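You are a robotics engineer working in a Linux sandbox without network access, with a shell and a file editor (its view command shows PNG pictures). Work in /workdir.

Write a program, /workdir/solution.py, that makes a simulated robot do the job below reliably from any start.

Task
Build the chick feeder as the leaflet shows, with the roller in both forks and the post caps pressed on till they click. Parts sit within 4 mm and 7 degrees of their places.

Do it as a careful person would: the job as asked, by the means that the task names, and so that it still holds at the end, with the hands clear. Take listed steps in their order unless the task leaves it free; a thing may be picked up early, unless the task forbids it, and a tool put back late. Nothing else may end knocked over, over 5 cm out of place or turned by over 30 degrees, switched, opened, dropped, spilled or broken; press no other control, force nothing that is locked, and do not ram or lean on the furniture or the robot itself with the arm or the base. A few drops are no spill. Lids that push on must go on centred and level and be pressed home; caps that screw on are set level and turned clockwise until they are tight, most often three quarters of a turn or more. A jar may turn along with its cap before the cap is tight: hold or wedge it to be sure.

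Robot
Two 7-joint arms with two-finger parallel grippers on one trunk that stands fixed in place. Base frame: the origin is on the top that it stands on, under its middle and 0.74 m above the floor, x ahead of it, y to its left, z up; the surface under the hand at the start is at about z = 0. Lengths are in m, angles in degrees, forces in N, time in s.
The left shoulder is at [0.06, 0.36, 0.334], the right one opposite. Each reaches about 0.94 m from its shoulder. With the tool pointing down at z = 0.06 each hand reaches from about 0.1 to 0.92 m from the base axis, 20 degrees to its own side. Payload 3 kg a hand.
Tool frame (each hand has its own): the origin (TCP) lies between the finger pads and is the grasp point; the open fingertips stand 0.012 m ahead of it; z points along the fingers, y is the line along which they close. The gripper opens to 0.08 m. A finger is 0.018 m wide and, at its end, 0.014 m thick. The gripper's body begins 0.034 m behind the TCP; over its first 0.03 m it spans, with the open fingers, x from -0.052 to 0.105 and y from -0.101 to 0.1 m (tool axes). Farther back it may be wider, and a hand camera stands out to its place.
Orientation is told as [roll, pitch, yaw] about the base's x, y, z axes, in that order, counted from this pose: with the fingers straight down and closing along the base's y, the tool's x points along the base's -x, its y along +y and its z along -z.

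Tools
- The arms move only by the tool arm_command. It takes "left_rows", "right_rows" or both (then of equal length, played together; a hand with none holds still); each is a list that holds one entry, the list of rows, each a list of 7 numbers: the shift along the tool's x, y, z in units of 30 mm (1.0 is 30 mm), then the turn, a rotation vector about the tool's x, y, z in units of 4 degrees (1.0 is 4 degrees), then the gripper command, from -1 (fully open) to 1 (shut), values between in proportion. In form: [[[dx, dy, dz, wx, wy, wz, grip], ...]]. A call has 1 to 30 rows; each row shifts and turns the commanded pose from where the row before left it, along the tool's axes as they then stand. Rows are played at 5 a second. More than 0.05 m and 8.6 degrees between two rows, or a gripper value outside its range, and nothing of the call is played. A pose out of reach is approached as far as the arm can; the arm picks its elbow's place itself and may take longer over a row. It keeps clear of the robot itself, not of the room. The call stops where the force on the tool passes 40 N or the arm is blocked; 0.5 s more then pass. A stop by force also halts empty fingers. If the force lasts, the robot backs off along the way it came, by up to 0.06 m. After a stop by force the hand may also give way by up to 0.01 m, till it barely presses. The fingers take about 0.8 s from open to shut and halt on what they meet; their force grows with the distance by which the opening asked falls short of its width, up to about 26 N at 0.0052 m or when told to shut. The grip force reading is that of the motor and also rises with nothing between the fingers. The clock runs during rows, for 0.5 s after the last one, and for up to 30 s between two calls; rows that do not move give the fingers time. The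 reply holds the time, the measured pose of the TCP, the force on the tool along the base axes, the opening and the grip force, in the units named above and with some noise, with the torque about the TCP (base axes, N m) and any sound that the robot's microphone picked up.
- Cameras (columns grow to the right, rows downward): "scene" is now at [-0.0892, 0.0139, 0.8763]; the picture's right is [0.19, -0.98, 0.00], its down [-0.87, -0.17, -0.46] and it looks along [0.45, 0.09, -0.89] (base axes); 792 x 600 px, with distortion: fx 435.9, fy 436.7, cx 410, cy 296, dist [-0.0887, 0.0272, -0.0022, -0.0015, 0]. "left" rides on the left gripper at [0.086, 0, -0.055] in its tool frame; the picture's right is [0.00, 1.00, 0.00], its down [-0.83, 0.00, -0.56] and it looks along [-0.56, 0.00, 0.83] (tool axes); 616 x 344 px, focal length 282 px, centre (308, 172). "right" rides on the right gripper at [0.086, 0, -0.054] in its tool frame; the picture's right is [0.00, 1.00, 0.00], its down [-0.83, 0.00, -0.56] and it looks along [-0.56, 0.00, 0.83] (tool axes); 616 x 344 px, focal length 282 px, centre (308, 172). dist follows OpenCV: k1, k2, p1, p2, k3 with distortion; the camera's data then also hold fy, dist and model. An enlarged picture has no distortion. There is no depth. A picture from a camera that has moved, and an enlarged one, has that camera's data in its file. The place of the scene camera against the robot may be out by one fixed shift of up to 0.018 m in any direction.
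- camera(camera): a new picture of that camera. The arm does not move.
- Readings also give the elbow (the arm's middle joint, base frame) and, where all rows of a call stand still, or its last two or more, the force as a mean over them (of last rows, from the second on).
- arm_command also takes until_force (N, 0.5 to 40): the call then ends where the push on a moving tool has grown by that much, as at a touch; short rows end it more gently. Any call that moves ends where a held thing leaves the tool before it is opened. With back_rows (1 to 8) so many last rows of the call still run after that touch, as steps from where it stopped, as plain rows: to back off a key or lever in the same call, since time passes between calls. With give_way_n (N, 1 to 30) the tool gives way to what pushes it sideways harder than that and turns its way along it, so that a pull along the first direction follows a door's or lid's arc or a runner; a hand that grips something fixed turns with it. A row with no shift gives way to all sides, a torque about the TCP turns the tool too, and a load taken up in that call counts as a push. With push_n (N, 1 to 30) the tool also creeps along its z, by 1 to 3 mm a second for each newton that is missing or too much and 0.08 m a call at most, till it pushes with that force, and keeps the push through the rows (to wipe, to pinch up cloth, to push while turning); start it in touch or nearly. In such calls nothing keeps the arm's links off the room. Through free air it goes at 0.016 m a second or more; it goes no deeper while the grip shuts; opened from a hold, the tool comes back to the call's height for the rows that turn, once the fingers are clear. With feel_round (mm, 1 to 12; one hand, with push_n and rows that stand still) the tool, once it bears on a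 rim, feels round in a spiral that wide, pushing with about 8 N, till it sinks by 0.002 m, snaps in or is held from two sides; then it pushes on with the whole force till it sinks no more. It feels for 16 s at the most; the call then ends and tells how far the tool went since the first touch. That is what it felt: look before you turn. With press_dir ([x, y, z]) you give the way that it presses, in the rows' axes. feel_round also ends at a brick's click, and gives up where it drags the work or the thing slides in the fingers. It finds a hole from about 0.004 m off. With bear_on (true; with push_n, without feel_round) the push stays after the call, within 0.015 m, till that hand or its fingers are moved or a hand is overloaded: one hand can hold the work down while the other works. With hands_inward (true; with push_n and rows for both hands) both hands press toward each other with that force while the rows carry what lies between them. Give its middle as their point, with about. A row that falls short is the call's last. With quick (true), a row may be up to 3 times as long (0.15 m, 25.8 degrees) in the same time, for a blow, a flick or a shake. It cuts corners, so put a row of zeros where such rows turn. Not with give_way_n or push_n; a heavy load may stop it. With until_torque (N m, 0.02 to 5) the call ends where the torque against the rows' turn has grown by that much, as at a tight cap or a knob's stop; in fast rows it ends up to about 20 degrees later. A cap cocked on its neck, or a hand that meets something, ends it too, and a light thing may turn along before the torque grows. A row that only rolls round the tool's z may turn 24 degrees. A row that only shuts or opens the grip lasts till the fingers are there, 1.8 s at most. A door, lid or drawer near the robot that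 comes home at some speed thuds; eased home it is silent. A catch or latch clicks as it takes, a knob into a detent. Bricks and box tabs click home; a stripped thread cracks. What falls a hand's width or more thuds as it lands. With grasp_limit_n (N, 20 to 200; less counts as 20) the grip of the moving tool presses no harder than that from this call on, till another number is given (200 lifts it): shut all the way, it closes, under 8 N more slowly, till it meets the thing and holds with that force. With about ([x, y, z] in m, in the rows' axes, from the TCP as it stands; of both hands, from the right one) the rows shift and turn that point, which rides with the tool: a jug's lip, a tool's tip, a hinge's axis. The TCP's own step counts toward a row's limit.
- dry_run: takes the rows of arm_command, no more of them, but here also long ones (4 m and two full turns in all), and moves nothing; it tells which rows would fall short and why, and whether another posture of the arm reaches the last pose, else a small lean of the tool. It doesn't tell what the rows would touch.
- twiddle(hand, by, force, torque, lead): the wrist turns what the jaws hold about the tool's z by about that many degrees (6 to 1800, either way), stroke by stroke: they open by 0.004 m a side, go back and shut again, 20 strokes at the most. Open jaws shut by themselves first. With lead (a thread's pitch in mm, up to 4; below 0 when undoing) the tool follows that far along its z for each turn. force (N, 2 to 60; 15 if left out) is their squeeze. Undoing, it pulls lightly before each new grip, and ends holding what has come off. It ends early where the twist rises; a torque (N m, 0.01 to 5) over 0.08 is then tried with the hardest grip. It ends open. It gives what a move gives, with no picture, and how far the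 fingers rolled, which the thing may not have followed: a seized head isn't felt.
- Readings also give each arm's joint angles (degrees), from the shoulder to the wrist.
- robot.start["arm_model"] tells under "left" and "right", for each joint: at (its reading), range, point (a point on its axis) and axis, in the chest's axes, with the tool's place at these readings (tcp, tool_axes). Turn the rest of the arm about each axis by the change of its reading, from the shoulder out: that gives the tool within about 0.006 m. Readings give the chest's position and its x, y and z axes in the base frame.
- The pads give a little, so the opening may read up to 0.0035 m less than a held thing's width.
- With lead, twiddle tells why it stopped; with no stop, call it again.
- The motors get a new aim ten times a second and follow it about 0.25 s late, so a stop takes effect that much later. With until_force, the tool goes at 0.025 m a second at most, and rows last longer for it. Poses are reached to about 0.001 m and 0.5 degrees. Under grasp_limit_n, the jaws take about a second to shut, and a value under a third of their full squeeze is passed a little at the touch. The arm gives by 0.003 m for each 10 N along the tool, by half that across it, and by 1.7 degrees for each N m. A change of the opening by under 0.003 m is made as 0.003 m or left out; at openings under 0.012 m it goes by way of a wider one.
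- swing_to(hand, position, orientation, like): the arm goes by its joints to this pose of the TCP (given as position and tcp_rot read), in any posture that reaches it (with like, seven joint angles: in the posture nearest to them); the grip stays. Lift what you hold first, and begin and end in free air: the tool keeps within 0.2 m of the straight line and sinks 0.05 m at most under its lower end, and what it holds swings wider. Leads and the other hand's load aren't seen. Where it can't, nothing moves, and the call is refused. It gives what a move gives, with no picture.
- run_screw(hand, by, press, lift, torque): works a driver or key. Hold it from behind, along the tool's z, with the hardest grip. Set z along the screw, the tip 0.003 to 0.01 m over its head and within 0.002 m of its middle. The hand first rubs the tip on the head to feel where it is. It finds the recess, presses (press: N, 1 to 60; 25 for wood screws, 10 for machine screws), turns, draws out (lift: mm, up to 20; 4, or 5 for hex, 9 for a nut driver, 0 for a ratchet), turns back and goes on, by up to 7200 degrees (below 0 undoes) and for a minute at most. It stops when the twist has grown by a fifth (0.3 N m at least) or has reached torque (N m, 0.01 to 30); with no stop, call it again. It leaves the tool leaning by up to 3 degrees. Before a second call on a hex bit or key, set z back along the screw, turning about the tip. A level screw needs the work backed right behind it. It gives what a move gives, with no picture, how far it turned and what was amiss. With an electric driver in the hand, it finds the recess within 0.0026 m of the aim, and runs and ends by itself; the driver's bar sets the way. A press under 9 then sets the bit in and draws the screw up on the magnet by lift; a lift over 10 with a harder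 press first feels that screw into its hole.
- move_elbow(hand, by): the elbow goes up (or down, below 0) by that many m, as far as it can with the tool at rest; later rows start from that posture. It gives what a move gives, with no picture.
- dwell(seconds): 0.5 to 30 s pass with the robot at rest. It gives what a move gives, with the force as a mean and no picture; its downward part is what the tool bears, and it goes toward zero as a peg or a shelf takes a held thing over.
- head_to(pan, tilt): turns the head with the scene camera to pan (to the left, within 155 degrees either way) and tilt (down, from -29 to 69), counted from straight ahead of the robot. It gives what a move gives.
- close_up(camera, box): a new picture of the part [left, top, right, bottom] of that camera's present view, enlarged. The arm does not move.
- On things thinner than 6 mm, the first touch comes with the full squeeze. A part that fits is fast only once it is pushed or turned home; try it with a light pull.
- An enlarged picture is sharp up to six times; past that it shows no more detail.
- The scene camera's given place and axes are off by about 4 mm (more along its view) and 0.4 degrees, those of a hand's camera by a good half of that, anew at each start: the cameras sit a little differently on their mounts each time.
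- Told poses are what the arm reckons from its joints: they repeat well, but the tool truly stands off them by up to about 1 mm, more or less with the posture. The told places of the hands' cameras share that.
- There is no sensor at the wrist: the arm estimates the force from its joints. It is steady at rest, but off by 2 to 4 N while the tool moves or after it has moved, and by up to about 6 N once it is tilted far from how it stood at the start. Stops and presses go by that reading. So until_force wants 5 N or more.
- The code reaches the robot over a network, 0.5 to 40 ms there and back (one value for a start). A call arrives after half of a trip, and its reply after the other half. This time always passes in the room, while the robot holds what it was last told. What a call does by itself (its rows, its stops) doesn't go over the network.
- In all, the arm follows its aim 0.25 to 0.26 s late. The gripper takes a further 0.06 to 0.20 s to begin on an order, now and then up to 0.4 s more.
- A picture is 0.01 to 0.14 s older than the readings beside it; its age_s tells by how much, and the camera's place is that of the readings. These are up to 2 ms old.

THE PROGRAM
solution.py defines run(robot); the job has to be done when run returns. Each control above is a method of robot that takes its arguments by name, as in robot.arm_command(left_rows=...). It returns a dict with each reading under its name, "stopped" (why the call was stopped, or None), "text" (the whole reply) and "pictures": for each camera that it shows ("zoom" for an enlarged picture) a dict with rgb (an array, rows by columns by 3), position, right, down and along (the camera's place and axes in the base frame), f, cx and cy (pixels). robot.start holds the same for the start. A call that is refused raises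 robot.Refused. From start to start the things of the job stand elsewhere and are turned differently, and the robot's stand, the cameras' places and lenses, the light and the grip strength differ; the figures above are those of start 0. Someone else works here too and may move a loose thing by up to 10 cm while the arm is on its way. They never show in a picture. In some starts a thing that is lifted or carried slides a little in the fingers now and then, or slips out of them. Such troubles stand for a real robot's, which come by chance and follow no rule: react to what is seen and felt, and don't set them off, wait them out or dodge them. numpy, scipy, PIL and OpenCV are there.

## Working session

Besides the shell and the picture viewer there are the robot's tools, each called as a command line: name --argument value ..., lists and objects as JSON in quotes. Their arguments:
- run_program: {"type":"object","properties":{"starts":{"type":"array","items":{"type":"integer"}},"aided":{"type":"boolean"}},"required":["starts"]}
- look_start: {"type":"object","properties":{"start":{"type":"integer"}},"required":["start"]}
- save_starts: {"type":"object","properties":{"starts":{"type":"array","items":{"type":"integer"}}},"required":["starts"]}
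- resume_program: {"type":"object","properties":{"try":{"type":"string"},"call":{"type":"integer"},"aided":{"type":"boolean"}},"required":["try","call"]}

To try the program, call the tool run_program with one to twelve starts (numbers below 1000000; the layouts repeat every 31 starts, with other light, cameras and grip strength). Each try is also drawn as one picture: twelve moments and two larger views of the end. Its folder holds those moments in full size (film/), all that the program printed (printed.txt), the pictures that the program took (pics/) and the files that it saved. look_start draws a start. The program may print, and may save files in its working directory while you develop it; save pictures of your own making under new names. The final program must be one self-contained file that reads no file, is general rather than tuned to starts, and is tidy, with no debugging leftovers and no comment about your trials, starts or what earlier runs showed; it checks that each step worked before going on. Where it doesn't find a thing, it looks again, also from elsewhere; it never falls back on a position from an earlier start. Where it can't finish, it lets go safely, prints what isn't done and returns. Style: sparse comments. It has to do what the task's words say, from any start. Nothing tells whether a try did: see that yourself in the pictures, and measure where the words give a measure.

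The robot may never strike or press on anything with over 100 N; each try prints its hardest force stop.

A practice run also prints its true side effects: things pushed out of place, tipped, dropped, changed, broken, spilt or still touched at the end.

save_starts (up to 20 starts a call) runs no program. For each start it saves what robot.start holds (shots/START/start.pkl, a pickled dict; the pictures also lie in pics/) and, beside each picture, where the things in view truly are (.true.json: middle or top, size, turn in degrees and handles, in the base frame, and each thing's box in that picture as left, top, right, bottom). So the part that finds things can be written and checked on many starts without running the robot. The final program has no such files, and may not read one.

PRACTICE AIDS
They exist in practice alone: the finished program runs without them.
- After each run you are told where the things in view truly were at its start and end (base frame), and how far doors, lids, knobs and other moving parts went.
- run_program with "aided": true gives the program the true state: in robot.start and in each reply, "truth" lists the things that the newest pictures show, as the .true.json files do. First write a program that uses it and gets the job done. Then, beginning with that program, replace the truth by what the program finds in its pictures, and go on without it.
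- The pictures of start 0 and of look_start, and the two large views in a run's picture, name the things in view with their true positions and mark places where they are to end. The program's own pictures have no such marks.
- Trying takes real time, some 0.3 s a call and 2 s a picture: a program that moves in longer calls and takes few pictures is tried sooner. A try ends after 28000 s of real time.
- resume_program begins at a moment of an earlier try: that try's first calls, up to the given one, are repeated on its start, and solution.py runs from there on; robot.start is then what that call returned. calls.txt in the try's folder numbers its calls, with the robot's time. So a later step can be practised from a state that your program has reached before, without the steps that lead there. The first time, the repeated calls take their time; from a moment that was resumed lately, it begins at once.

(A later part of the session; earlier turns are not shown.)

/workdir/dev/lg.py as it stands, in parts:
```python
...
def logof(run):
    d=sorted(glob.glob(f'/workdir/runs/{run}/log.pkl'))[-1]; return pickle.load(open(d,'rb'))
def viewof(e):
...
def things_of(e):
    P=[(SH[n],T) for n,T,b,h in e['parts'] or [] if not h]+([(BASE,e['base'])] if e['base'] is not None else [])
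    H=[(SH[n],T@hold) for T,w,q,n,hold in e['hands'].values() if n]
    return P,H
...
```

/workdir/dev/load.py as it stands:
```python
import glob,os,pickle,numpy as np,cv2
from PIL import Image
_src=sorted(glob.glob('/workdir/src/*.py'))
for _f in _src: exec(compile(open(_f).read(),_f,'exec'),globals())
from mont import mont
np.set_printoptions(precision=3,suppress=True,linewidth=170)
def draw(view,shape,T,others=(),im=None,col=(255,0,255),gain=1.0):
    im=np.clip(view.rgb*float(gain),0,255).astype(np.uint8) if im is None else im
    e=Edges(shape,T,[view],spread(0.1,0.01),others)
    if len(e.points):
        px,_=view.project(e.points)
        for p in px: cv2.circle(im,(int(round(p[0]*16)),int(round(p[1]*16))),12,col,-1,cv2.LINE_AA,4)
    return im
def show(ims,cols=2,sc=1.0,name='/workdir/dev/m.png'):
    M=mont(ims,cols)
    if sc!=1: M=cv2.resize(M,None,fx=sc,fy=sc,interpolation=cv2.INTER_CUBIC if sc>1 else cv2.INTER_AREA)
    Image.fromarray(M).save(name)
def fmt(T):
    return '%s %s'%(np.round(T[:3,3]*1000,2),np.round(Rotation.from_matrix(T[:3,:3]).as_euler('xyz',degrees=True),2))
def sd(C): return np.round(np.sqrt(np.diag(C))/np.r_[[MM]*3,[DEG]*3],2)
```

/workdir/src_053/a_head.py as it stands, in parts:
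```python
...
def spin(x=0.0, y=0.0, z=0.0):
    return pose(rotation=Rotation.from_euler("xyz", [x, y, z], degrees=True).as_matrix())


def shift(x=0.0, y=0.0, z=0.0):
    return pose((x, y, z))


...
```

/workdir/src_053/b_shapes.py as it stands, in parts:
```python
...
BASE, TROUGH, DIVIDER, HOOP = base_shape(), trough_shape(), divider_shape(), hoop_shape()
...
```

```bash
cd /workdir && sed -n 95,160p src/h_job.py; sed -n 228,262p src/h_job.py; sed -n 336,495p src/h_job.py
```

```text
            return view
        return None

    # ---- finding things

    def survey(self):
        rig = self.rig
        for hand in rig.hands:
            rig.glide(hand, raised(hand.T, max(0.0, 0.45 - hand.T[2, 3])), step=0.04)
            rig.swing(hand, *hand.park)
        for pan, tilt in ((0, 62), (12, 58), (-12, 58)):
            rig.robot.head_to(pan=pan, tilt=tilt)
            view = rig.overview()
            self.room = Room(rig.trunk, *table_top(view))
            bases = find(BASE, view, self.room.on_table, most=2)
            if bases and bases[0].support > 0.6:
                break
        else:
            raise Trouble("the base was not found")
        rig.mounts.add(view, bases[0])
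        view.T = view.told @ rig.mounts.mend["scene"]
        self.planner, self.room.base = Planner(rig, self.room), rig.mounts.base
        view.balance = rig.balance["scene"] = colour_balance(view, self.room.base)
        for fit in find(LEAFLET, view, self.room.on_table):
            self.room.fixed += [(LEAFLET, fit.T), (STAND, fit.T @ spin(y=-29))]
        self.spot(view)
        self.calibrate()
        self.search()
        view.T = view.told @ rig.mounts.mend["scene"]
        self.anchor(view)
        self.room.fixed += fixtures(view, self.room.things(), self.room.on_table)

    def calibrate(self):
        """Both hands look at the bare base from several sides, which tells how each camera sits."""
        rig, room = self.rig, self.room
        for hand in rig.hands:
            seen = 0
            for distance, heading in ((0.26, 90), (0.2, 0), (0.2, 180), (0.3, 270)):
                points = carry(room.base, grid((-60, 60), (-40, 40), 3))
                view = self.peek([hand], points, distance, [heading + heading_of(room.base) % 180 - 90])
                if view is None:
                    continue
                doubt = spread(3, 0.5) if seen else spread((10, 10, 4), (0.5, 0.5, 1))
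                fit = Fit(BASE, room.base, doubt, [view], room.beside_base(), tries=300)
                if fit.support > 0.55:
                    rig.mounts.add(view, fit)
                    rig.balance.setdefault(hand.name, colour_balance(view, fit.T))
                    seen += 1
                    self.settle(rig.mounts.base)
            if not seen:
                raise Trouble(f"the {hand.name} camera did not see the base")
            self.park(hand)

    def settle(self, base):
        """Moves all that the head has seen along with the base, to where the hands see it."""
        room = self.room
        change = shift(*(base - room.base)[:2, 3]) @ pose(room.base[:3, 3]) @ spin(
            z=heading_of(base) - heading_of(room.base)) @ pose(-room.base[:3, 3])
        room.base, room.fixed = base, [(shape, change @ T) for shape, T in room.fixed]
        for part in room.parts:
            part.T = change @ part.T

    def missing(self, shape):
        return sum(step.shape is shape for step in self.steps) - sum(p.shape is shape for p in self.room.parts)

    def spot(self, view):
                near = carry(rough, shape.middle)
            fit = len(views) > 3 and find_fallen(shape, views, [part.T, *rolled_over(shape, rough)], room.things())
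            if fit and fit.support > 0.45 and (fit.supports > 0.35).sum() > 2:
                room.parts.append(Part(shape, fit.T, None))
                room.parts[-1].failed, room.parts[-1].views = part.failed, views[1:]

    def anchor(self, view, held=()):
        """Corrects a picture's pose so that it shows the base where it is known to be."""
        room = self.room
        others = room.beside_base() + list(held)
        view.T = room.base @ inverse(Fit(BASE, room.base, spread(1.0, 0.1), [view], others, tries=30).T) @ view.T

    def forget(self, part, near=None):
        self.room.parts.remove(part)
        self.lost[part] = part.middle if near is None else near

    def sight(self, hand, part, views, doubt):
        """Adds a picture from the hand to the views and measures the loose part again."""
        shape, view, first = part.shape, self.rig.look(hand.name), not views and part.rest is not None
        views.append(view)
        if shape is ROLLER:
            views = [self.rig.close_up(carry(part.T, shape.corners))] + views
        part.settle()
        for earlier in [part.views] + [[]] * bool(part.views):
            fit = Fit(shape, part.T, part.doubt(doubt), earlier + views, self.room.things(part), tries=max(120, int(40 * doubt)))
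            needed = (0.52 if first else 0.44) - 0.25 * tinge(shape, fit.T, view, view.marks(LOOKS[shape].tint))
            if fit.supports[-1] > needed and (shape is not ROLLER or fit.lengthwise > 0.25):
                part.T, part.views = fit.T, earlier
                return fit
        if not part.held:
            self.forget(part)
        raise Moved(f"the {shape.name} has been moved")

    # ---- picking up


    def taker(self, step):
        """The step already done whose part takes this step's part, unless the base does."""
        takers = [s for s in self.steps if s.part and s.shape is {DIVIDER: TROUGH, CAP: POST}.get(step.shape)]
        return min(takers, key=lambda s: apart(s.place, step.place)[0], default=None)

    def seat(self, step, like=None):
        """Where the step's part belongs; of poses that look the same, the one most like the given one."""
        T, taker = self.room.base @ step.place, self.taker(step)
        if taker:
            T = nearest_twin(taker.shape, taker.part.T, self.room.base) @ inverse(taker.place) @ step.place
        return T if like is None else nearest_twin(step.shape, T, like)

    def seated(self, step, T, mm):
        """Whether the part at T is within that many mm of its place, with no corner standing higher than that."""
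        seat, corners = self.seat(step, T), step.shape.corners
        distance, angle = apart(T, seat)
        return max(distance, *(carry(T, corners) - carry(seat, corners))[:, 2]) < mm * MM and angle < 5.5

    def watch(self, hand):
        """A picture of the held part from the side, by the other hand, if that gets there."""
        shape, side = hand.part.shape, heading_of(hand.T) + 90
        points = carry(hand.T @ hand.hold, shape.middle + shape.half * grid((-1, 1), (-1, 1), (-1, 0)) * 1100)
        view = self.peek([self.rig.other(hand)], points, 0.25, [side, side + 180], slant=55, come_back=True)
        return [view] if view else []

    def measure(self, hand, step, watched=False):
        """Looks at the held part and at its place from the hand, the head and perhaps the other hand."""
        rig, room, shape = self.rig, self.room, step.shape
        views = self.watch(hand) if watched else []
        T = hand.T @ hand.hold
        views[:0] = rig.look(hand.name), rig.close_up(np.vstack([carry(T, shape.corners), carry(room.base, BASE.corners)]))
        others = room.beside_base() + [(shape, T)]
        was = room.base
        room.base = Fit(BASE, was, spread((0.7, 0.7, 0.2), (0.05, 0.05, 0.15)), views[:1], others, tries=30).T
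        for view in views[1:]:
            self.anchor(view, [(shape, T)])
        for part in (part for part in room.parts if part.built):
            part.T = room.base @ inverse(was) @ part.T
        taker = self.taker(step)
        if taker:
            cov = spread((0.6, 0.6, 0.3), (0.05, 0.05, 0.3) if taker.shape is TROUGH else (0.3, 0.3, 0.7))
            taker.part.T = Fit(taker.shape, self.seat(taker), cov, views, room.things(taker.part) + [(shape, T)], tries=30).T
        fit = self.in_fingers(hand, views)
        if fit.support < 0.55 and not watched:
            return self.measure(hand, step, watched=True)
        if fit.support < 0.35:
            raise Trouble(f"the {shape.name} cannot be made out in the fingers")
        hand.hold = inverse(hand.T) @ fit.T

    def in_fingers(self, hand, views):
        """The best fit of the held part, which may have slid or tipped."""
        shape, fits = hand.part.shape, []
        aside = any(view.camera == self.rig.other(hand).name for view in views)
        edge_on = hand.width < 0.01 and not aside  # only a view from the side tells how a thin part has slid
        for doubt, tipped in ((0.5, 0), (2, 0), (6, 0), (12, 0), (6, 14), (6, -14), (6, 28), (6, -28)):
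            if len(fits) > 2 and (edge_on or max(fit.support for fit in fits) > 0.62):
                break
            T, slip = hand.T @ spin(y=tipped) @ hand.hold, 0.3 if edge_on else doubt
            cov = spread((slip, 0.3, slip), (2 + doubt if shape is HOOP else 0.3, min(slip, 6), 0.4), hand.T)
            arm = lever(T[:3, 3] - hand.T[:3, 3])
            fits.append(Fit(shape, T, arm @ cov @ arm.T, views, self.room.things(), tries=int(30 + 40 * doubt)))
        return next(fit for fit in fits if fit.support > max(f.support for f in fits) - 0.03)

    def mouth(self, hand, step):
        """The pose in which the held part starts to go in."""
        return raised(self.seat(step, hand.T @ hand.hold), step.entry)

    def bring(self, hand, T):
        """Moves the held part to the pose T, finely."""
        target = T @ inverse(hand.hold)
        distance, angle = apart(hand.T, target)
        if (distance < 3 * MM and angle < 2) or not self.rig.glide(hand, target, step=0.005, until_force=8):
            self.rig.trim(hand, target, hand.hold[:3, 3])

    def height(self, hand, step):
        return (hand.T @ hand.hold)[2, 3] - self.seat(step)[2, 3]

    def lower(self, hand, step, to, force=6):
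        """Lowers the held part to that height above its place. Tells whether it touched on the way."""
        down = self.height(hand, step) - to
        return bool(self.rig.glide(hand, raised(hand.aim, -down), step=0.0012, until_force=force))

    def hook(self, hand, step, side):
        """From a touch on the rim: dips one corner of a square part, draws it against its mate, sets the part straight."""
        mouth = raised(self.mouth(hand, step), self.height(hand, step) - step.entry)
        outward = np.array([np.sign(mouth[:3, 0] @ (mouth - self.room.base)[:3, 3]), side, 0])
        corner = 13 * MM * outward * (1 if step.shape is POST else -1)

        def tilted(aside, depth, angle):
            lean = pose(corner + (aside * outward - depth * UP) * MM, turn(unit(np.cross(UP, corner)) * angle * DEG))
            return mouth @ lean @ shift(*-corner) @ inverse(hand.hold)

        self.rig.glide(hand, raised(hand.aim, 4 * MM))
        self.rig.glide(hand, tilted(-2, -3, 14), step=0.01)
        self.rig.trim(hand, tilted(-2, -3, 14), hand.hold[:3, 3])
        for stage in ((-2, 3.3, 14), (2, 3.3, 14), (2.3, 3.6, 7), (2.3, 4.2, 0), (0, 4.6, 0)):
            if self.rig.glide(hand, tilted(*stage), step=0.004, until_force=8):
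                return

    def enter(self, hand, step, attempt):
        """Gets the held part a little way in. Tells whether it went."""
        def blocked():
            return self.height(hand, step) > step.entry - 3.3 * MM

        self.bring(hand, raised(self.mouth(hand, step), 3 * MM))
        if self.lower(hand, step, step.entry - 6 * MM) and step.shape in (TROUGH, DIVIDER, HOOP):
            self.rig.feel(hand, push_n=10, feel_round=3 + attempt // 2)
        elif blocked() and step.shape in (POST, CAP):
            self.hook(hand, step, (-1) ** attempt)
        return not blocked()

    def insert(self, hand, step):
        rig = self.rig
        for attempt in range(ATTEMPTS):
            self.measure(hand, step)
            self.bring(hand, raised(self.mouth(hand, step), 4 * MM))
            hand.way_out = raised(hand.aim, 0.01)
            self.measure(hand, step, watched=attempt > 0)
            rig.heard = ""
            if self.enter(hand, step, attempt):
                self.lower(hand, step, -3 * MM, force=10)
                if step.shape is CAP and self.height(hand, step) < 3.5 * MM:
                    rig.glide(hand, raised(hand.aim, -12 * MM), step=0.001, until_force=24)
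                if step.shape is CAP and rig.clicked():
                    return
                self.measure(hand, step)
                if self.seated(step, hand.T @ hand.hold, 7 if step.shape is HOOP else 4):
                    return
            rig.glide(hand, raised(hand.aim, step.entry + 6 * MM - self.height(hand, step)), step=0.005)
        raise Trouble(f"the {step.shape.name} does not go in")

    def press(self, hand, step):
        """Presses a cap home with the shut fingertips."""
        rig = self.rig
        top = shift(*carry(self.seat(step), (0, 0, 18 * MM)) + UP * 12 * MM) @ spin(z=heading_of(hand.T) + 180) @ POINTING_DOWN
        rig.jaws(hand, 0)
        for force in (28, 36):
            rig.go(hand, raised(top, 0.01))
            rig.trim(hand, raised(top, 0.01))
            rig.glide(hand, raised(top, -0.014), step=0.001, until_force=force)
            if rig.clicked():
                break
        else:
            print("A cap sits on its post, but no click was heard.")
        rig.go(hand, raised(top, 0.06))

    def let_go(self, hand):
        part, hand.part = hand.part, None
        part.T, part.held, part.rest = hand.T @ hand.hold, self.rig.other(hand).part is part, None
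        if apart(hand.aim, hand.T)[0] > 2 * MM:  # a hand that still presses would spring on as it opens
            self.rig.glide(hand, hand.T)
        hand.way_out = raised(hand.aim, 0.06, hand.way)
        self.rig.jaws(hand, hand.held_width + 14 * MM)
        self.rig.go(hand, hand.way_out, step=0.015)
        hand.way_out = None
        return part

    def carry_to(self, hand, seats, height):
        """Takes the held part to that height over the first of the seats that it can be brought to."""
```

```bash
cd /workdir && L=runs/055_start194/log.txt; grep SURVEY $L | cut -c1-400; grep -o "measure pic [0-9]* sup \[[^]]*\]\|dbase \[[^]]*\]" $L | paste - - | awk '{gsub(/[\[\]]/,""); x+=$8; y+=$9; print $3,$5,$6,"d",$8,$9,"cum",x,y}' | awk 'NR<45 || NR%8==0' | column -c 200
```

```text
SURVEY t=67 base [384.8 89.8 38.2][0.0 0.0 90.1] ['t', 'd', 'd', 'h', 'h', 'h', 'h', 'h', 'p', 'p', 'r', 'c', 'c'] {'left': '[0.1 0.6 -3.5][-0.1 0.1 -0.1]', 'right': '[0.5 -3.8 3.7][0.2 -0.1 0.1]', 'scene': '[5.8 2.0 4.4][-0.2 0.2 0.1]'} ['s', 'l', 'l', 'l', 'l', 'r', 'r', 'r', 'r']bash: column: command not found
```

```bash
cd /workdir && L=runs/055_start194/log.txt; grep -o "measure pic [0-9]* sup \[[^]]*\]\|dbase \[[^]]*\]" $L | paste - - | awk '{gsub(/[\[\]]/,""); x+=$8; y+=$9; printf "%s:(%.1f,%.1f) ", $3,x,y}' | fold -w 200; echo; grep -n "^class Fit" -A95 src/c_vision.py
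```

```text
24:(0.0,0.0) 26:(0.0,0.0) 28:(0.8,0.0) 35:(-0.9,-0.5) 37:(-0.8,-0.2) 39:(-1.1,-0.2) 46:(-0.9,-0.4) 48:(-0.7,-0.3) 50:(-0.7,-0.3) 57:(0.3,0.5) 59:(0.1,0.7) 61:(0.0,0.6) 68:(0.2,0.8) 70:(0.3,0.7) 72:(0.
3,0.4) 79:(0.6,0.7) 81:(0.6,0.5) 83:(0.6,0.5) 90:(-0.7,-0.3) 92:(-0.8,-0.2) 94:(-0.6,-0.2) 101:(-0.6,-0.4) 103:(-0.4,-0.2) 105:(-0.3,-0.2) 111:(-1.8,-0.0) 113:(-1.5,-0.1) 115:(-1.9,-0.3) 121:(-2.4,0.6
) 123:(-3.8,0.0) 125:(-2.9,0.8) 127:(-4.1,0.2) 129:(-4.3,0.5) 131:(-4.4,0.7) 133:(-4.3,0.6) 135:(-4.3,1.0) 137:(-4.3,0.5) 139:(-4.3,0.6) 141:(-4.4,0.7) 143:(-4.4,0.7) 145:(-4.5,0.7) 147:(-4.3,0.7) 149
:(-4.1,0.5) 151:(-3.8,0.1) 165:(-4.1,-0.1) 167:(-5.1,-0.3) 171:(-5.4,-0.2) 171:(-5.7,-0.1) 173:(-5.3,-0.4) 175:(-5.0,-0.3) 177:(-5.2,-0.3) 179:(-4.9,-0.3) 181:(-5.4,-0.5) 183:(-5.0,-0.2) 185:(-5.3,-0.
6) 187:(-5.4,-0.2) 189:(-5.3,-0.5) 191:(-5.1,-0.5) 193:(-5.5,-0.4) 195:(-5.2,-0.1) 197:(-5.5,-0.4) 211:(-5.6,-0.0) 213:(-6.8,0.2) 215:(-7.8,0.1) 217:(-7.8,0.2) 219:(-7.9,0.0) 221:(-7.8,0.2) 223:(-8.1,
-0.0) 225:(-7.8,-0.1) 227:(-7.3,0.2) 229:(-7.0,0.2) 231:(-8.1,0.2) 233:(-8.1,-0.1) 235:(-8.0,0.1) 237:(-8.1,0.2) 239:(-7.9,0.1) 241:(-8.1,-0.1) 255:(-7.7,0.1) 257:(-6.9,0.3) 259:(-6.7,0.5) 261:(-6.6,0
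.6) 263:(-6.5,0.6) 265:(-6.6,0.5) 267:(-6.9,0.2) 269:(-6.6,0.4) 271:(-6.6,0.4) 273:(-6.6,0.2) 275:(-6.3,1.0) 277:(-6.5,0.6) 279:(-6.3,0.2) 281:(-6.4,0.3) 283:(-6.4,0.6) 285:(-6.0,1.4) 299:(-5.4,0.3) 3
01:(-6.8,0.4) 303:(-7.6,0.1) 305:(-7.7,0.1) 309:(-7.7,0.5) 309:(-7.7,0.8) 312:(-8.2,0.8) 314:(-8.8,0.8) 316:(-8.4,0.8) 318:(-8.1,0.8) 320:(-8.2,0.6) 322:(-8.4,0.9) 324:(-8.5,0.7) 328:(-8.5,1.0) 328:(-
8.5,1.4) 331:(-9.0,1.1) 333:(-8.7,1.1) 335:(-9.5,1.0) 355:(-8.7,1.2) 357:(-7.6,1.2) 359:(-7.3,1.5) 361:(-7.1,1.5) 363:(-6.8,1.6) 365:(-6.8,1.5) 367:(-6.8,1.6) 369:(-6.9,1.6) 371:(-6.7,1.7) 373:(-6.3,1
.6) 375:(-6.5,1.4) 377:(-6.7,1.5) 379:(-6.7,1.4) 381:(-6.5,1.4) 383:(-6.5,1.8) 385:(-6.5,2.0) 402:(-7.9,1.5) 404:(-6.9,1.7) 406:(-6.8,1.7) 408:(-6.6,1.4) 410:(-6.6,1.3) 412:(-6.7,1.7) 414:(-6.8,1.8) 4
16:(-6.8,1.7) 418:(-5.8,1.5) 420:(-6.5,1.7) 422:(-6.7,1.7) 424:(-6.7,2.0) 426:(-6.8,2.0) 428:(-6.8,2.0) 430:(-6.4,1.9) 432:(-6.7,1.7) 449:(-4.9,1.1) 451:(-4.8,1.5) 453:(-5.3,1.4) 462:(-5.3,1.4) 464:(-
4.6,1.4) 466:(-6.4,1.7) 472:(-6.3,1.4) 474:(-7.4,1.7) 476:(-8.3,1.5) 478:(-8.3,1.6) 481:(-7.7,1.4) 483:(-7.7,0.7) 486:(-7.7,0.5) 488:(-7.7,0.4) 491:(-6.9,0.4) 493:(-6.9,-0.2) 496:(-6.9,-0.2) 498:(-6.9
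,-0.1) 501:(-6.0,-0.1) 503:(-6.0,-0.1) 506:(-6.5,-0.2) 508:(-6.5,-0.2) 523:(-7.0,0.0) 525:(-7.0,0.3) 527:(-7.5,0.5) 529:(-7.5,0.8) 532:(-6.1,0.4) 534:(-6.1,0.5) 537:(-4.4,0.5) 539:(-4.4,0.3) 542:(-5.3
,0.2) 544:(-5.3,0.7) 547:(-4.3,0.4) 549:(-4.3,0.8) 552:(-4.9,0.4) 554:(-4.9,0.2) 557:(-4.6,0.1) 559:(-4.6,0.3) 574:(-5.4,0.6) 576:(-5.1,0.5) 582:(-5.1,-0.2) 584:(-4.4,-0.5) 
176:class Fit:
177-    """The pose of a shape that suits the pictures best, from a guess and its covariance.
178-
179-    `support` is the share of its visible edges (`extent` in all) that the pictures confirm, `supports` the same
180-    for each picture, `lengthwise` for the edges that tell where it lies along its own x.
181-    """
182-
183-    def __init__(self, shape, guess, cov, views, others=(), tries=120):
184-        self.T, self.cov, self.support, self.lengthwise, self.extent = guess, cov, 0.0, 0.0, 0.0
185-        self.supports = np.zeros(len(views))
186-        information = np.linalg.inv(cov)
187-        noise = np.random.default_rng(0).standard_normal((tries, 6))
188-        noise[0] = 0
189-        for share, count in ((1.0, tries), (0.3, tries // 3), (0.05, 1)):
190-            edges = Edges(shape, self.T, views, cov * share ** 2, others)
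191-            if len(edges.weight) < 4:
192-                return
193-            reach = np.sqrt(((edges.slope[:, :6] @ cov) * edges.slope[:, :6]).sum(1).mean()) * share
194-            starts = noise[:max(count, 1)] @ np.linalg.cholesky(cov).T * share
195-            mean = offset(self.T, guess)
196-            deltas, score, _ = edges.solve(starts, [0.5 * reach, 0.35 * reach, 0.25 * reach, 0.15 * reach], mean, information)
197-            deltas = deltas[np.argsort(-score)[:12]]
198-            deltas, score, known = edges.solve(deltas, [0.1 * reach, 0.05 * reach, 0, 0, 0], mean, information)
199-            best = score.argmax()
200-            self.T, self.cov = nudged(self.T, deltas[best, :6]), np.linalg.inv(known[best])[:6, :6]
201-        confirmed = edges.match(deltas[best][None], 0.25 * MM)[1][0] * edges.weight
202-        self.extent = edges.weight.sum()
203-        self.support = confirmed.sum() / self.extent
204-        self.supports = np.bincount(edges.view, confirmed, len(views)) / (
205-            np.bincount(edges.view, edges.weight, len(views)) + 1e-9)
206-        telling = (edges.slope[:, :3] @ self.T[:3, 0]) ** 2
207-        self.lengthwise = (confirmed @ telling + 0.2) / (edges.weight @ telling + 0.4)
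208-
209-
210-class Mounts:
211-    """How the cameras truly sit and where the base is, from every sighting of the base so far."""
212-
213-    CAMERAS = ("left", "right", "scene")
214-
215-    def __init__(self):
216-        self.sightings = []
217-        self.mend = {camera: np.eye(4) for camera in self.CAMERAS}
218-        self.base = None
219-
220-    def add(self, view, fit):
221-        seen = view.told @ inverse(view.T) @ fit.T
222-        self.sightings.append((view.camera, view.told, seen, fit.cov))
223-        level = pose((*seen[:2, 3], BASE_HEIGHT)) @ spin(z=np.arctan2(seen[1, 0], seen[0, 0]) / DEG)
224-        priors = [spread(1.8, 0.25), spread(1.8, 0.25), spread(12, 0.7), spread((100, 100, 0.5), (0.03, 0.03, 10))]
225-        known, pull = np.zeros((24, 24)), np.zeros(24)
226-        for i, prior in enumerate(priors):
227-            known[6 * i:6 * i + 6, 6 * i:6 * i + 6] = np.linalg.inv(prior)
228-        for camera, told, seen, cov in self.sightings:
229-            arm = lever(seen[:3, 3] - told[:3, 3])
230-            slope = np.zeros((6, 24))
231-            i = 6 * self.CAMERAS.index(camera)
232-            slope[:, i:i + 6] = -arm @ np.kron(np.eye(2), told[:3, :3])
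233-            slope[:, 18:] = np.eye(6)
234-            weight = np.linalg.inv(4 * cov + arm @ spread(0.4, 0.06) @ arm.T)
235-            known += slope.T @ weight @ slope
236-            pull += slope.T @ weight @ offset(level, seen)
237-        solution = np.linalg.solve(known, pull).reshape(4, 6)
238-        self.mend = {camera: nudged(np.eye(4), delta) for camera, delta in zip(self.CAMERAS, solution)}
239-        self.base = nudged(level, solution[3])
```

```bash
cd /workdir && cat dev/lg.py; sed -n 1,99p dev/dbg.py | cut -c1-260
```

```text
from truth import *
import sys
SH={s.name:s for s in (BASE,TROUGH,DIVIDER,HOOP,POST,ROLLER,CAP)}
_arms=None
def logof(run):
    d=sorted(glob.glob(f'/workdir/runs/{run}/log.pkl'))[-1]; return pickle.load(open(d,'rb'))
def viewof(e):
    global _arms
    if _arms is None:
        st=start(0); chest=pose(st["chest position"], np.array(st["chest axes"]).T); _arms={n:Arm(st['arm_model'][n],chest) for n in HANDS}
    p=dict(e,rgb=cv2.imdecode(e['jpg'],1)); cam=e['cam']; B=[(MAST,np.eye(4))]+[(FOOT,shift(0.06,y)) for y in(-.36,.36)]
    for n,(T,w,q,_,_) in e['hands'].items():
        B+=hand_at(T,w,boom=cam!=n)
        if cam!=n: B+=[(KNUCKLE,shift(*b)) for b in _arms[n].place(q[None])[1][0]]
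    return View(p,cam,e['mend'][cam],B,e['balance'].get(cam,1.0))
def things_of(e):
    P=[(SH[n],T) for n,T,b,h in e['parts'] or [] if not h]+([(BASE,e['base'])] if e['base'] is not None else [])
    H=[(SH[n],T@hold) for T,w,q,n,hold in e['hands'].values() if n]
    return P,H
if __name__=='__main__':
    L=logof(sys.argv[1]); ims=[]; over=sys.argv[2][-1]=='o'
    for k in sys.argv[4:]:
        e=L[int(k)]; v=viewof(e); im=v.rgb.copy(); P,H=things_of(e)
        if over:
            for sh,T in P+H: im=draw(v,sh,T,[x for x in P+H if x[1] is not T],im,(255,255,0) if any(T is t for _,t in H) else (255,0,255))
        if im.shape[0]>400: im=cv2.resize(im,None,fx=400/im.shape[0],fy=400/im.shape[0],interpolation=cv2.INTER_AREA)
        cv2.putText(im,k+' '+e['tag'],(5,20),0,0.6,(255,255,0),1); ims.append(im)
    show(ims,int(sys.argv[2].rstrip('o')),float(sys.argv[3]))


import pickle,time,traceback,warnings; warnings.simplefilter("ignore")
LOG=[]; TXT=open('log.txt','w'); STATE={}
def say(*a): print(*a,file=TXT,flush=True)
def f3(v,k=1000,n=1): return '['+' '.join('%.*f'%(n,x*k) for x in v)+']'
def fT(T): return f3(T[:3,3])+f3(Rotation.from_matrix(T[:3,:3]).as_euler('xyz',degrees=True),1)
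def fd(A,B): d=offset(A,B); return f3(d[:3],1000,2)+f3(d[3:],1/DEG,2)
class Spy:
    def __init__(s,robot): s.r=robot; s.start=robot.start; s.Refused=robot.Refused; s.n=0; s.t=0
    def __getattr__(s,name):
        f=getattr(s.r,name)
        def call(**kw):
            s.n+=1
            try: r=f(**kw)
            except s.r.Refused as e: say('  #%d REFUSED'%s.n,name,kw if name!='arm_command' else '',e); raise
            s.t=r.get('time_s',s.t); job=STATE['job']
            if name in('camera','close_up'):
                p=list(r['pictures'].values())[0]; q=dict(p); q['jpg']=cv2.imencode('.png',q.pop('rgb'),[cv2.IMWRITE_PNG_COMPRESSION,1])[1]
                hs={h.name:h for h in job.rig.hands}
                if kw['camera'] in hs: q['position']=carry(hs[kw['camera']].T,hs[kw['camera']].lens)
                LOG.append(dict(q,cam=kw['camera'],tag=STATE.get('tag',''),truth=r.get('truth'),call=s.n,mend=dict(job.rig.mounts.mend),balance=dict(job.rig.balance),
                    hands={h.name:(h.T.copy(),h.width,h.q,h.part and h.part.shape.name,h.hold) for h in job.rig.hands},
                    base=job.room and job.room.base,parts=job.room and [(p.shape.name,p.T,p.built,p.held) for p in job.room.parts]))
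                STATE['truth']=r.get('truth')
            elif name in('arm_command','swing_to'):
                h=kw.get('hand') or ('left' if 'left_rows' in kw else 'right'); opt={k:v for k,v in kw.items() if not k.endswith('rows') and k not in('hand','position','orientation','like','press_dir')}
                ex=[l for l in r['text'].split('\n') if not l.startswith(('left_','right_','chest','head','time_s','stopped','right joints','left joints','truth'))]
                if name=='swing_to':
                    d=np.abs(np.array(r[h+'_joint angles'])-kw['like']).max()
                    if d>8: ex.append('posture off %.0f: %s vs %s'%(d,r[h+'_joint angles'],np.round(kw['like'])))
                if r['stopped'] or opt or ex: say('  #%d t=%.0f %s %s'%(s.n,s.t,name[:5],h[0]),opt,f3(r[h+'_position']),'F',r[h+'_wrist_force'],'w',r[h+'_gripper_width'],(r['stopped'] or '')[:100],str(ex)[:260] if ex else '')
            return r
        return call
def wrap(cls,name,before=None,after=None):
    f=getattr(cls,name)
    def g(self,*a,**k):
        if before: before(self,*a,**k)
        r=f(self,*a,**k)
        if after: after(self,r,*a,**k)
        return r
    setattr(cls,name,g)
def tag(t): STATE['tag']=t
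def true_of(shape,T):
    names={'trough':'feed trough','hoop':'wire hoop','divider':'trough divider','post':'forked post','roller':'guard roller','cap':'post cap','base':'feeder base'}
    c=carry(T,(0,0,.048) if shape is HOOP else shape.middle); xs=[x for x in STATE.get('truth') or [] if x['name']==names[shape.name]]
    if not xs: return ''
    x=min(xs,key=lambda x:np.linalg.norm(x['centre']-c)); return 'err%s tilt %s'%(f3(c-x['centre']),x['tilt'])
def plan_text(pl):
    g=pl.grasp; return '%s %s cost %.1f tool %s part %s'%(pl.part.shape.name,pl.hand.name,pl.cost,fT(g.T@POINTING_DOWN),fT(pl.part.T))
wrap(Job,'pick',lambda j,pl:(tag('pick '+pl.part.shape.name),say('#%d t=%.0f PICK'%(j.rig.robot.n,j.rig.robot.t),plan_text(pl))),lambda j,r,pl:say('  held',f3([pl.hand.width]),'hold vs nominal',fd(inverse(pl.grasp.shut),pl.hand.hold)))
wrap(Job,'sight',lambda j,h,p,*a,**k:STATE.update(was=p.T),lambda j,r,h,p,*a,**k:say('  sight pic',len(LOG)-1,'%.2f %.2f'%(r.supports[-1],r.lengthwise),fd(STATE['was'],p.T),true_of(p.shape,p.T)))
FITS=[]
wrap(Fit,'__init__',None,lambda f,r,*a,**k:(FITS.append(f),len(FITS)>20 and FITS.pop(0)))
wrap(Job,'in_fingers',lambda *a:FITS.clear(),lambda j,r,*a:STATE.update(fit=r,fits=list(FITS)))
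def after_measure(j,_,h,step,*a,**k):
    fit=STATE['fit']; T=h.T@h.hold; say('  measure pic',len(LOG)-len(fit.supports),'sup',f3(fit.supports,1,2),f3([f.support for f in STATE['fits']],100,0),'dhold',fd(h.T@STATE['was'],T),'vs seat',fd(j.seat(step,T),T),'dbase',f3(offset(STATE['b'],j.room.base)[:
wrap(Job,'measure',lambda j,h,step,*a,**k:(tag('measure '+step.shape.name),STATE.update(was=h.hold,b=j.room.base)),after_measure)
wrap(Job,'lower',None,lambda j,r,h,step,*a,**k:say('  lower ->%.1f (entry %.0f)'%(j.height(h,step)*1000,step.entry*1000),r))
wrap(Job,'build',None,lambda j,r,step:step.part and say('  BUILT',step.shape.name,'%.2f'%FITS[-1].support,fd(j.seat(step,step.part.T),step.part.T),true_of(step.shape,step.part.T)))
wrap(Job,'survey',None,lambda j,r:say('SURVEY t=%.0f base'%j.rig.robot.t,fT(j.room.base),[p.shape.name[0] for p in j.room.parts],{c:fT(m) for c,m in j.rig.mounts.mend.items()},[s[0][0] for s in j.rig.mounts.sightings]))
ALL={s.name:s for s in (BASE,TROUGH,DIVIDER,HOOP,POST,ROLLER,CAP,LEAFLET,STAND)}; ALL.update({'rack '+k.name:v for k,v in RACKS.items()}); NAME={v:k for k,v in ALL.items()}
def save_state(j):
    r=j.room; st=dict(low=r.low,high=r.high,base=r.base,fixed=[(NAME.get(s,s.boxes),T) for s,T in r.fixed],parts=[dict(vars(p),shape=p.shape.name,failed=[],views=[]) for p in r.parts],
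        steps=[r.parts.index(s.part) if s.part else None for s in j.steps],mounts=vars(j.rig.mounts),balance=j.rig.balance,n=j.rig.robot.n,t=j.rig.robot.t,lens=[h.lens for h in j.rig.hands],hands=[(h.aim,h.grip) for h in j.rig.hands])
    pickle.dump(st,open('state_%d.pkl'%j.rig.robot.n,'wb'))
def load_state(j,st):
    rig=j.rig; j.room=r=Room(rig.trunk,st['low'],st['high']); j.planner=Planner(rig,r); r.base=st['base']; r.fixed=[(ALL[n] if isinstance(n,str) else Shape('fixture',n),T) for n,T in st['fixed']]
    for d in st['parts']:
        p=Part(ALL[d['shape']],d['T'],None); vars(p).update(d,shape=p.shape); p.rest=p.rest[2,3] if isinstance(p.rest,np.ndarray) else p.rest; r.parts.append(p)
    for s,i in zip(j.steps,st['steps']): s.part=None if i is None else r.parts[i]
    vars(rig.mounts).update(st['mounts']); rig.balance=st['balance']; rig.robot.n=st['n']
    for h,(a,g) in zip(rig.hands,st['hands']): h.aim,h.grip=a,g
    for h,l in zip(rig.hands,st['lens']): h.lens=l
    rig.head=rig.look('scene')
wrap(Job,'build',lambda j,step:save_state(j))
wrap(Job,'watch',None,lambda j,r,h:say('  watch',len(r),'t=%.0f'%j.rig.robot.t))
wrap(Job,'enter',None,lambda j,r,h,step,a:say('  enter',a,r,'%.1f'%((j.height(h,step)-step.entry)*1000)))
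wrap(Job,'fetch',lambda j,p,*a:say('FETCH',p.shape.name,fT(p.T)),lambda j,r,p,*a:say('  fetched',r,fT(p.T)))
wrap(Job,'review',lambda j:tag('review'),lambda j,r:say('  REVIEWED t=%.0f pic %d'%(j.rig.robot.t,len(LOG)),[(p.shape.name,f3(p.T[:3,3],n=0)) for p in j.room.parts if not p.built and p.shape is not HOOP],'missing',[s.name for s in GRASPS if j.missing(s)]))
_ff=find_fallen
_tu=tumbled
def tumbled(shape,views,*a):
    T,s=_tu(shape,views,*a); say('  tumbled',len(views),'%.2f'%s,fT(T),true_of(shape,T)); return T,s
wrap(Job,'hand_over',lambda j,g,pl:(tag('over '+pl.part.shape.name),say('#%d t=%.0f OVER'%(j.rig.robot.n,j.rig.robot.t),plan_text(pl))),lambda j,r,g,pl:say('  handed over',f3([pl.hand.width]),'hold vs nominal',fd(inverse(pl.grasp.shut),pl.hand.hold)))
wrap(Planner,'relay',lambda *a:STATE.update(cpu=time.process_time()),lambda p,r,*a:say('  relay',r and '%.1f'%r.cost,'cpu %.1f'%(time.process_time()-STATE['cpu'])))
def find_fallen(shape,views,*a):
    t=time.process_time(); f=_ff(shape,views,*a); f and say('  fallen',shape.name,'pic',len(LOG)-1,'views',len(views),'%.2f'%f.support,f3(f.supports,1,2),fT(f.T),true_of(shape,f.T),'cpu %.1f'%(time.process_time()-t)); return f
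wrap(Job,'retrieve',lambda j,p,v:(tag('retrieve '+p.shape.name),j.missing(p.shape) and say('  RETRIEVE',p.shape.name,'pic',len(LOG),fT(p.T),p.rest)))
_init=Trouble.__init__
def _ti(self,*a): _init(self,*a); say('  !!',type(self).__name__,*a)
Trouble.__init__=_ti
_Jinit=Job.__init__
def _ji(self,robot): STATE['job']=self; _Jinit(self,robot)
Job.__init__=_ji
_run=run
def run(robot):
    spy=Spy(robot); t=time.time()
    if 'RESUMES' in globals():
```

```bash
cd /workdir && sed -n 1,175p src/c_vision.py; grep -n "def base_shape" -A22 src/b_shapes.py
```

```text
# ---------------------------------------------------------------- pictures and edge fitting

GAMMA = 2.2


class View:
    """A picture without distortion, with its camera's pose and what stood in the way."""

    def __init__(self, picture, camera, mend=None, blockers=(), balance=1.0):
        self.camera, self.blockers, self.balance = camera, list(blockers), balance
        self.f, self.centre = picture["f"], np.array([picture["cx"], picture["cy"]])
        rgb = np.ascontiguousarray(picture["rgb"])
        if "dist" in picture:
            lens = np.array([[self.f, 0, self.centre[0]], [0, picture["fy"], self.centre[1]], [0, 0, 1]])
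            plain = lens.copy()
            plain[1, 1] = self.f
            rgb = cv2.undistort(rgb, lens, np.asarray(picture["dist"], float), None, plain)
        self.rgb = rgb
        self.size = np.array(rgb.shape[1::-1])
        axes = np.column_stack([picture[k] for k in ("right", "down", "along")])
        self.told = pose(picture["position"], Rotation.from_matrix(axes).as_matrix())
        self.T = self.told if mend is None else self.told @ mend
        self._smooth = None

    @property
    def eye(self):
        return self.T[:3, 3]

    def project(self, points):
        local = (np.asarray(points, float) - self.eye) @ self.T[:3, :3]
        depth = np.maximum(local[..., 2], 1e-4)
        return local[..., :2] / depth[..., None] * self.f + self.centre - 0.5, depth

    def rays(self, pixels):
        flat = (np.asarray(pixels, float) + 0.5 - self.centre) / self.f
        return np.concatenate([flat, np.ones_like(flat[..., :1])], -1) @ self.T[:3, :3].T

    def at_height(self, pixels, z):
        rays = self.rays(pixels)
        return self.eye + rays * ((z - self.eye[2]) / np.minimum(rays[..., 2:], -1e-3))

    def shows(self, pixels, margin=2):
        return ((pixels > margin) & (pixels < self.size - 1 - margin)).all(-1)

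    def sharpen(self, tiles, zoom):
        """Enlarges this picture and lays enlarged pictures of its parts over it."""
        self.f, self.centre, self.size = self.f * zoom, self.centre * zoom, (self.size * zoom).astype(int)
        whole = cv2.resize(self.rgb, tuple(self.size), interpolation=cv2.INTER_CUBIC)
        self.rgb = whole.copy()
        for tile in tiles:
            corners = (tile.size - 1) * np.array([[0, 0], [1, 0], [1, 1], [0, 1]])
            there = self.project(self.eye + tile.rays(corners))[0]
            warp = cv2.getPerspectiveTransform(np.float32(corners), np.float32(there))
            patch = cv2.warpPerspective(tile.rgb, warp, tuple(self.size))
            inside = cv2.warpPerspective(np.ones(tile.size[::-1], np.float32), warp, tuple(self.size)) > 0.999
            self.rgb[inside] = np.minimum(patch[inside] * (whole[inside].mean() / patch[inside].mean()), 255)

    def covered(self, things):
        mask = np.zeros(self.size[::-1], np.uint8)
        for shape, T in things:
            for corners in carry(T, shape.corners).reshape(-1, 8, 3):
                pixels, depth = self.project(corners)
                if depth.min() > 5 * MM:
                    cv2.fillConvexPoly(mask, cv2.convexHull(pixels.astype(np.int32)), 1)
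        return mask > 0

    def marks(self, tint):
        """1 where the picture has that tint, -1 where it has not, 0 where something is in the way."""
        rgb = cv2.GaussianBlur(self.rgb.astype(np.float32), (0, 0), 0.8) * np.float32(self.balance)
        marks = 2 * cv2.morphologyEx(np.uint8(tint(rgb)), cv2.MORPH_OPEN, np.ones((3, 3))).astype(np.int8) - 1
        marks[self.covered(self.blockers)] = marks[[0, -1]] = marks[:, [0, -1]] = 0
        return marks

    def read(self, image, points):
        pixels = np.clip(np.rint(self.project(points)[0]), 0, self.size - 1).astype(int)
        return image[pixels[..., 1], pixels[..., 0]]

    def sample(self, pixels):
        """Brightness and two colour differences at a grid of pixels."""
        if self._smooth is None:
            mix = np.array([[0.3, 0.5, 0.2], [0.9, -0.9, 0.0], [0.3, 0.3, -0.6]], np.float32)
            self._smooth = cv2.GaussianBlur((self.rgb.astype(np.float32) / 255) ** GAMMA, (0, 0), 0.8) @ mix.T
        pixels = pixels.astype(np.float32)
        return cv2.remap(self._smooth, pixels[..., 0], pixels[..., 1], cv2.INTER_LINEAR,
                         borderMode=cv2.BORDER_REPLICATE)


class Edges:
    """The colour steps that pictures show across the visible edges of a shape at one pose.

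    A nudge has two more numbers here: how much wider than it is the outline seems, in m and in pixels.
    """

    PEAKS = 5
    SWELL = np.array([0.15 * MM, 0.3])

    def __init__(self, shape, T, views, cov, others=()):
        own, rest = Solids([(shape, T)]), list(others)
        found = [self.gather(shape, T, view, cov, own, Solids(rest + view.blockers)) for view in views]
        counts = [len(f[0]) for f in found]
        self.view = np.repeat(np.arange(len(views)), counts)
        self.slope, self.steps, self.strength, self.grain, self.weight, self.line, self.points = (
            np.concatenate(column) for column in zip(*found))

    def gather(self, shape, T, view, cov, own, rest):
        points, tangent = carry(T, shape.spots), shape.tangent @ T[:3, :3].T
        normal = unit(np.cross(tangent, points - view.eye))
        points = points + normal * shape.radius[:, None]
        normal = unit(np.cross(tangent, points - view.eye))
        sight = unit(points - view.eye)
        pixels, depth = view.project(points)
        length = np.linalg.norm(np.cross(tangent, sight), axis=1)
        keep = view.shows(pixels) & (length > 0.15)
        index = np.flatnonzero(keep)
        probe = points[index] + (normal * np.sign(shape.radius)[:, None] - 2 * sight)[index] * (
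            0.42 * np.abs(shape.radius[index, None]))
        index = index[~own.hide(view.eye, probe, -0.15 * MM) & ~rest.hide(view.eye, points[index] - sight[index] * MM)]
        if not len(index):
            empty = np.zeros((0, self.PEAKS))
            return np.zeros((0, 8)), empty, empty, empty[:, 0], empty[:, 0], np.zeros(0, int), np.zeros((0, 3))
        points, tangent, normal, pixels = points[index], tangent[index], normal[index], pixels[index]

        lengthwise = (view.project(points + tangent * 1e-4)[0] - pixels) / 1e-4
        across = unit(lengthwise)[:, ::-1] * (1, -1)
        scale = (((view.project(points + normal * 1e-4)[0] - pixels) / 1e-4) * across).sum(1)
        across, scale = across * np.sign(scale)[:, None], np.abs(scale)
        slope = np.hstack([normal, np.cross(points - T[:3, 3], normal)])
        reach = np.clip((3 * np.sqrt(((slope @ cov) * slope).sum(1)) + 0.7 * MM) * scale, 4, 120)
        covered = [own.hide(view.eye, view.eye + 3 * (points + side * MM * normal - view.eye)) for side in (-0.5, 0.5)]
        outward = np.where(shape.radius[index], np.sign(shape.radius[index]), 1.0 * covered[0] - covered[1])
        slope = np.column_stack([slope, outward, outward / scale])
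        ticks = np.arange(-int(reach.max()) - 2, int(reach.max()) + 3)

        line = pixels[:, None] + ticks[None, :, None] * across[:, None]
        stride = lengthwise * np.minimum(shape.run[index], 12 / np.linalg.norm(lengthwise, axis=1))[:, None]
        profile = np.mean([view.sample(line + k * stride[:, None]) for k in (-0.4, -0.2, 0, 0.2, 0.4)], axis=0)
        change = np.linalg.norm(profile[:, 2:] - profile[:, :-2], axis=2) / 2
        light = GAMMA * (cv2.blur(profile[:, 1:-1, 0], (9, 1)) ** (1 / GAMMA) + 0.1) ** GAMMA
        left, middle, right = change[:, :-2], change[:, 1:-1], change[:, 2:]
        contrast = (middle / light[:, 1:-1]) ** 2
        peak = (middle > left) & (middle >= right) & (np.abs(ticks[2:-2]) <= reach[:, None]) & view.shows(line[:, 2:-2], 1)
        strength = np.where(peak, contrast / (contrast + 0.035 ** 2), 0)
        place = ticks[2:-2] + np.clip(0.5 * (left - right) / np.minimum(left - 2 * middle + right, -1e-6), -0.5, 0.5)
        best = np.argsort(-strength, axis=1)[:, :self.PEAKS]
        steps = np.take_along_axis(place, best, 1) / scale[:, None]
        grain = np.hypot(0.12 * MM, 0.4 / scale)
        seen = shape.run[index] * length[index]
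        weight = seen / np.sqrt(np.bincount(shape.line[index], seen)[shape.line[index]] * 10 * MM)
        return slope, steps, np.take_along_axis(strength, best, 1), grain, weight, shape.line[index], points

    def match(self, deltas, blur):
        """For each nudge and edge spot: the step that suits best, and how well."""
        miss = self.steps[None] - (deltas @ self.slope.T)[..., None]
        width = np.hypot(blur, 1.5 * self.grain)[None, :, None]
        fit = self.strength[None] * np.exp(-0.5 * (miss / width).astype(np.float32) ** 2)
        best = fit.argmax(2)[..., None]
        return np.take_along_axis(miss, best, 2)[..., 0], np.take_along_axis(fit, best, 2)[..., 0]

    def solve(self, starts, blurs, mean, information):
        deltas, mean = np.pad(starts, ((0, 0), (0, 8 - starts.shape[1]))), np.pad(mean, (0, 2))
        information = block_diag(information, *self.SWELL ** -2)
        outer = (self.slope[:, :, None] * self.slope[:, None]).reshape(-1, 64)
        for blur in blurs:
            miss, fit = self.match(deltas, blur)
            weight = fit * self.weight / (self.grain ** 2 + blur ** 2)
            known = (weight @ outer).reshape(-1, 8, 8) + information
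            pull = (weight * miss) @ self.slope + (mean - deltas) @ information
            deltas = deltas + np.linalg.solve(known, pull[..., None])[..., 0]
        score = self.match(deltas, blurs[-1])[1] @ self.weight
        score -= 0.05 * (((deltas - mean) @ information) * (deltas - mean)).sum(1)
        return deltas, score, known


84:def base_shape():
85-    """Origin in the middle of the top face, x along the board."""
86-    edges = rectangle(170, 60, 0) + rectangle(120.8, 28.8, 0)
87-    for x in POST_AT:
88-        edges += rectangle(13.4, 13.4, 0, at=x)
89-    for x, y in itertools.product(HOOP_AT, (-HOOP_SPAN, HOOP_SPAN)):
90-        edges += circle(x, y, 0, 3.0)
91-    return Shape("base", [box(170, 60, (-38, 0))], edges=edges, twins=HALF_TURN, step=6 * MM)
92-
93-
94-def trough_shape():
95-    """Origin in the middle of the underside, x along it."""
96-    boxes = [box(120, 28, (0, 2))]
97-    edges = box_edges(box(120, 28, (0, 40))) + rectangle(117.8, 25.8, 40)
98-    for s in (-1, 1):
99-        boxes += [box(120, (25.8 * s, 28 * s), (0, 40)), box((117.8 * s, 120 * s), 28, (0, 40))]
100-        for x, k in itertools.product(DIVIDER_AT, (-1, 1)):
101-            rib = [(3.25, 25.8), (3.25, 21.3), (5.5, 21.3), (5.5, 25.8)]
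102-            edges += outline([(x + k * a, s * b, 38.2) for a, b in rib], closed=False)
103-    return Shape("trough", boxes, edges=edges, twins=HALF_TURN, step=5 * MM)
104-
105-
106-def divider_shape():
```

```bash
cd /workdir/dev && cat truth.py | head -30; cat > t94.py <<'E'
from lg import *
L=logof('055_start194'); ims=[]
for k in (111,121,123,213):
    e=L[k]; v=viewof(e); P,H=things_of(e)
    b=[x for ee in L for x in ee['truth'] or [] if x['name']=='feeder base'][0]
    true=shift(*b['centre'][:2],0.038)@spin(z=90)
    print(k,e['cam'],e['base'][:3,3]*1000)
    im=cv2.resize(v.rgb,None,fx=1,fy=1)
    im=draw(v,BASE,true,[x for x in P+H if x[0] is not BASE],im.copy(),(0,255,0))
    ims+= [v.rgb, im]
show(ims,2,1.0)
E
python3 t94.py
```

```text
from load import *
import json
def things(s):
    out={}
    for cam in ['scene','left','right']:
        for x in json.load(open(f'/workdir/shots/{s}/pics/000_{cam}.true.json'))['things']:
            out[(x['name'],tuple(x['centre']))]=x
    return list(out.values())
def placed(th):
    out=[]
    for x in th:
        c=x['centre'];n=x['name'];y=x['yaw']
        if n=='feeder base': out.append((BASE,pose((c[0],c[1],0.038))@spin(z=y)))
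        if n=='feed trough': out.append((TROUGH,pose((c[0],c[1],c[2]-0.02))@spin(z=y)))
        if n=='wire hoop': out.append((HOOP,pose(c)@spin(z=90)@spin(y=-3)@shift(z=-0.047)))
        if n=='trough divider': out.append((DIVIDER,pose((c[0],c[1],c[2]-0.029))@spin(z=y)))
        if n=='forked post': out.append((POST,pose((c[0],c[1],c[2]-0.073))@spin(z=y)))
        if n=='guard roller': out.append((ROLLER,pose(c)@spin(z=y)))
        if n=='post cap': out.append((CAP,pose((c[0],c[1],c[2]-0.009))@spin(z=y)))
    if not any(s is BASE for s,_ in out):
        p=max((T for s,T in out if s is POST),key=lambda T:T[1,3]); out.append((BASE,pose((p[0,3]+0.01,p[1,3]-0.39,0.038))@spin(z=90)))
    return out
def start(s): return pickle.load(open(f'/workdir/shots/{s}/start.pkl','rb'))
111 left [384.5    89.615  38.22 ]
121 right [382.983  89.469  38.282]
123 right [382.457  90.398  38.297]
213 left [378.361  90.09   38.319]
```

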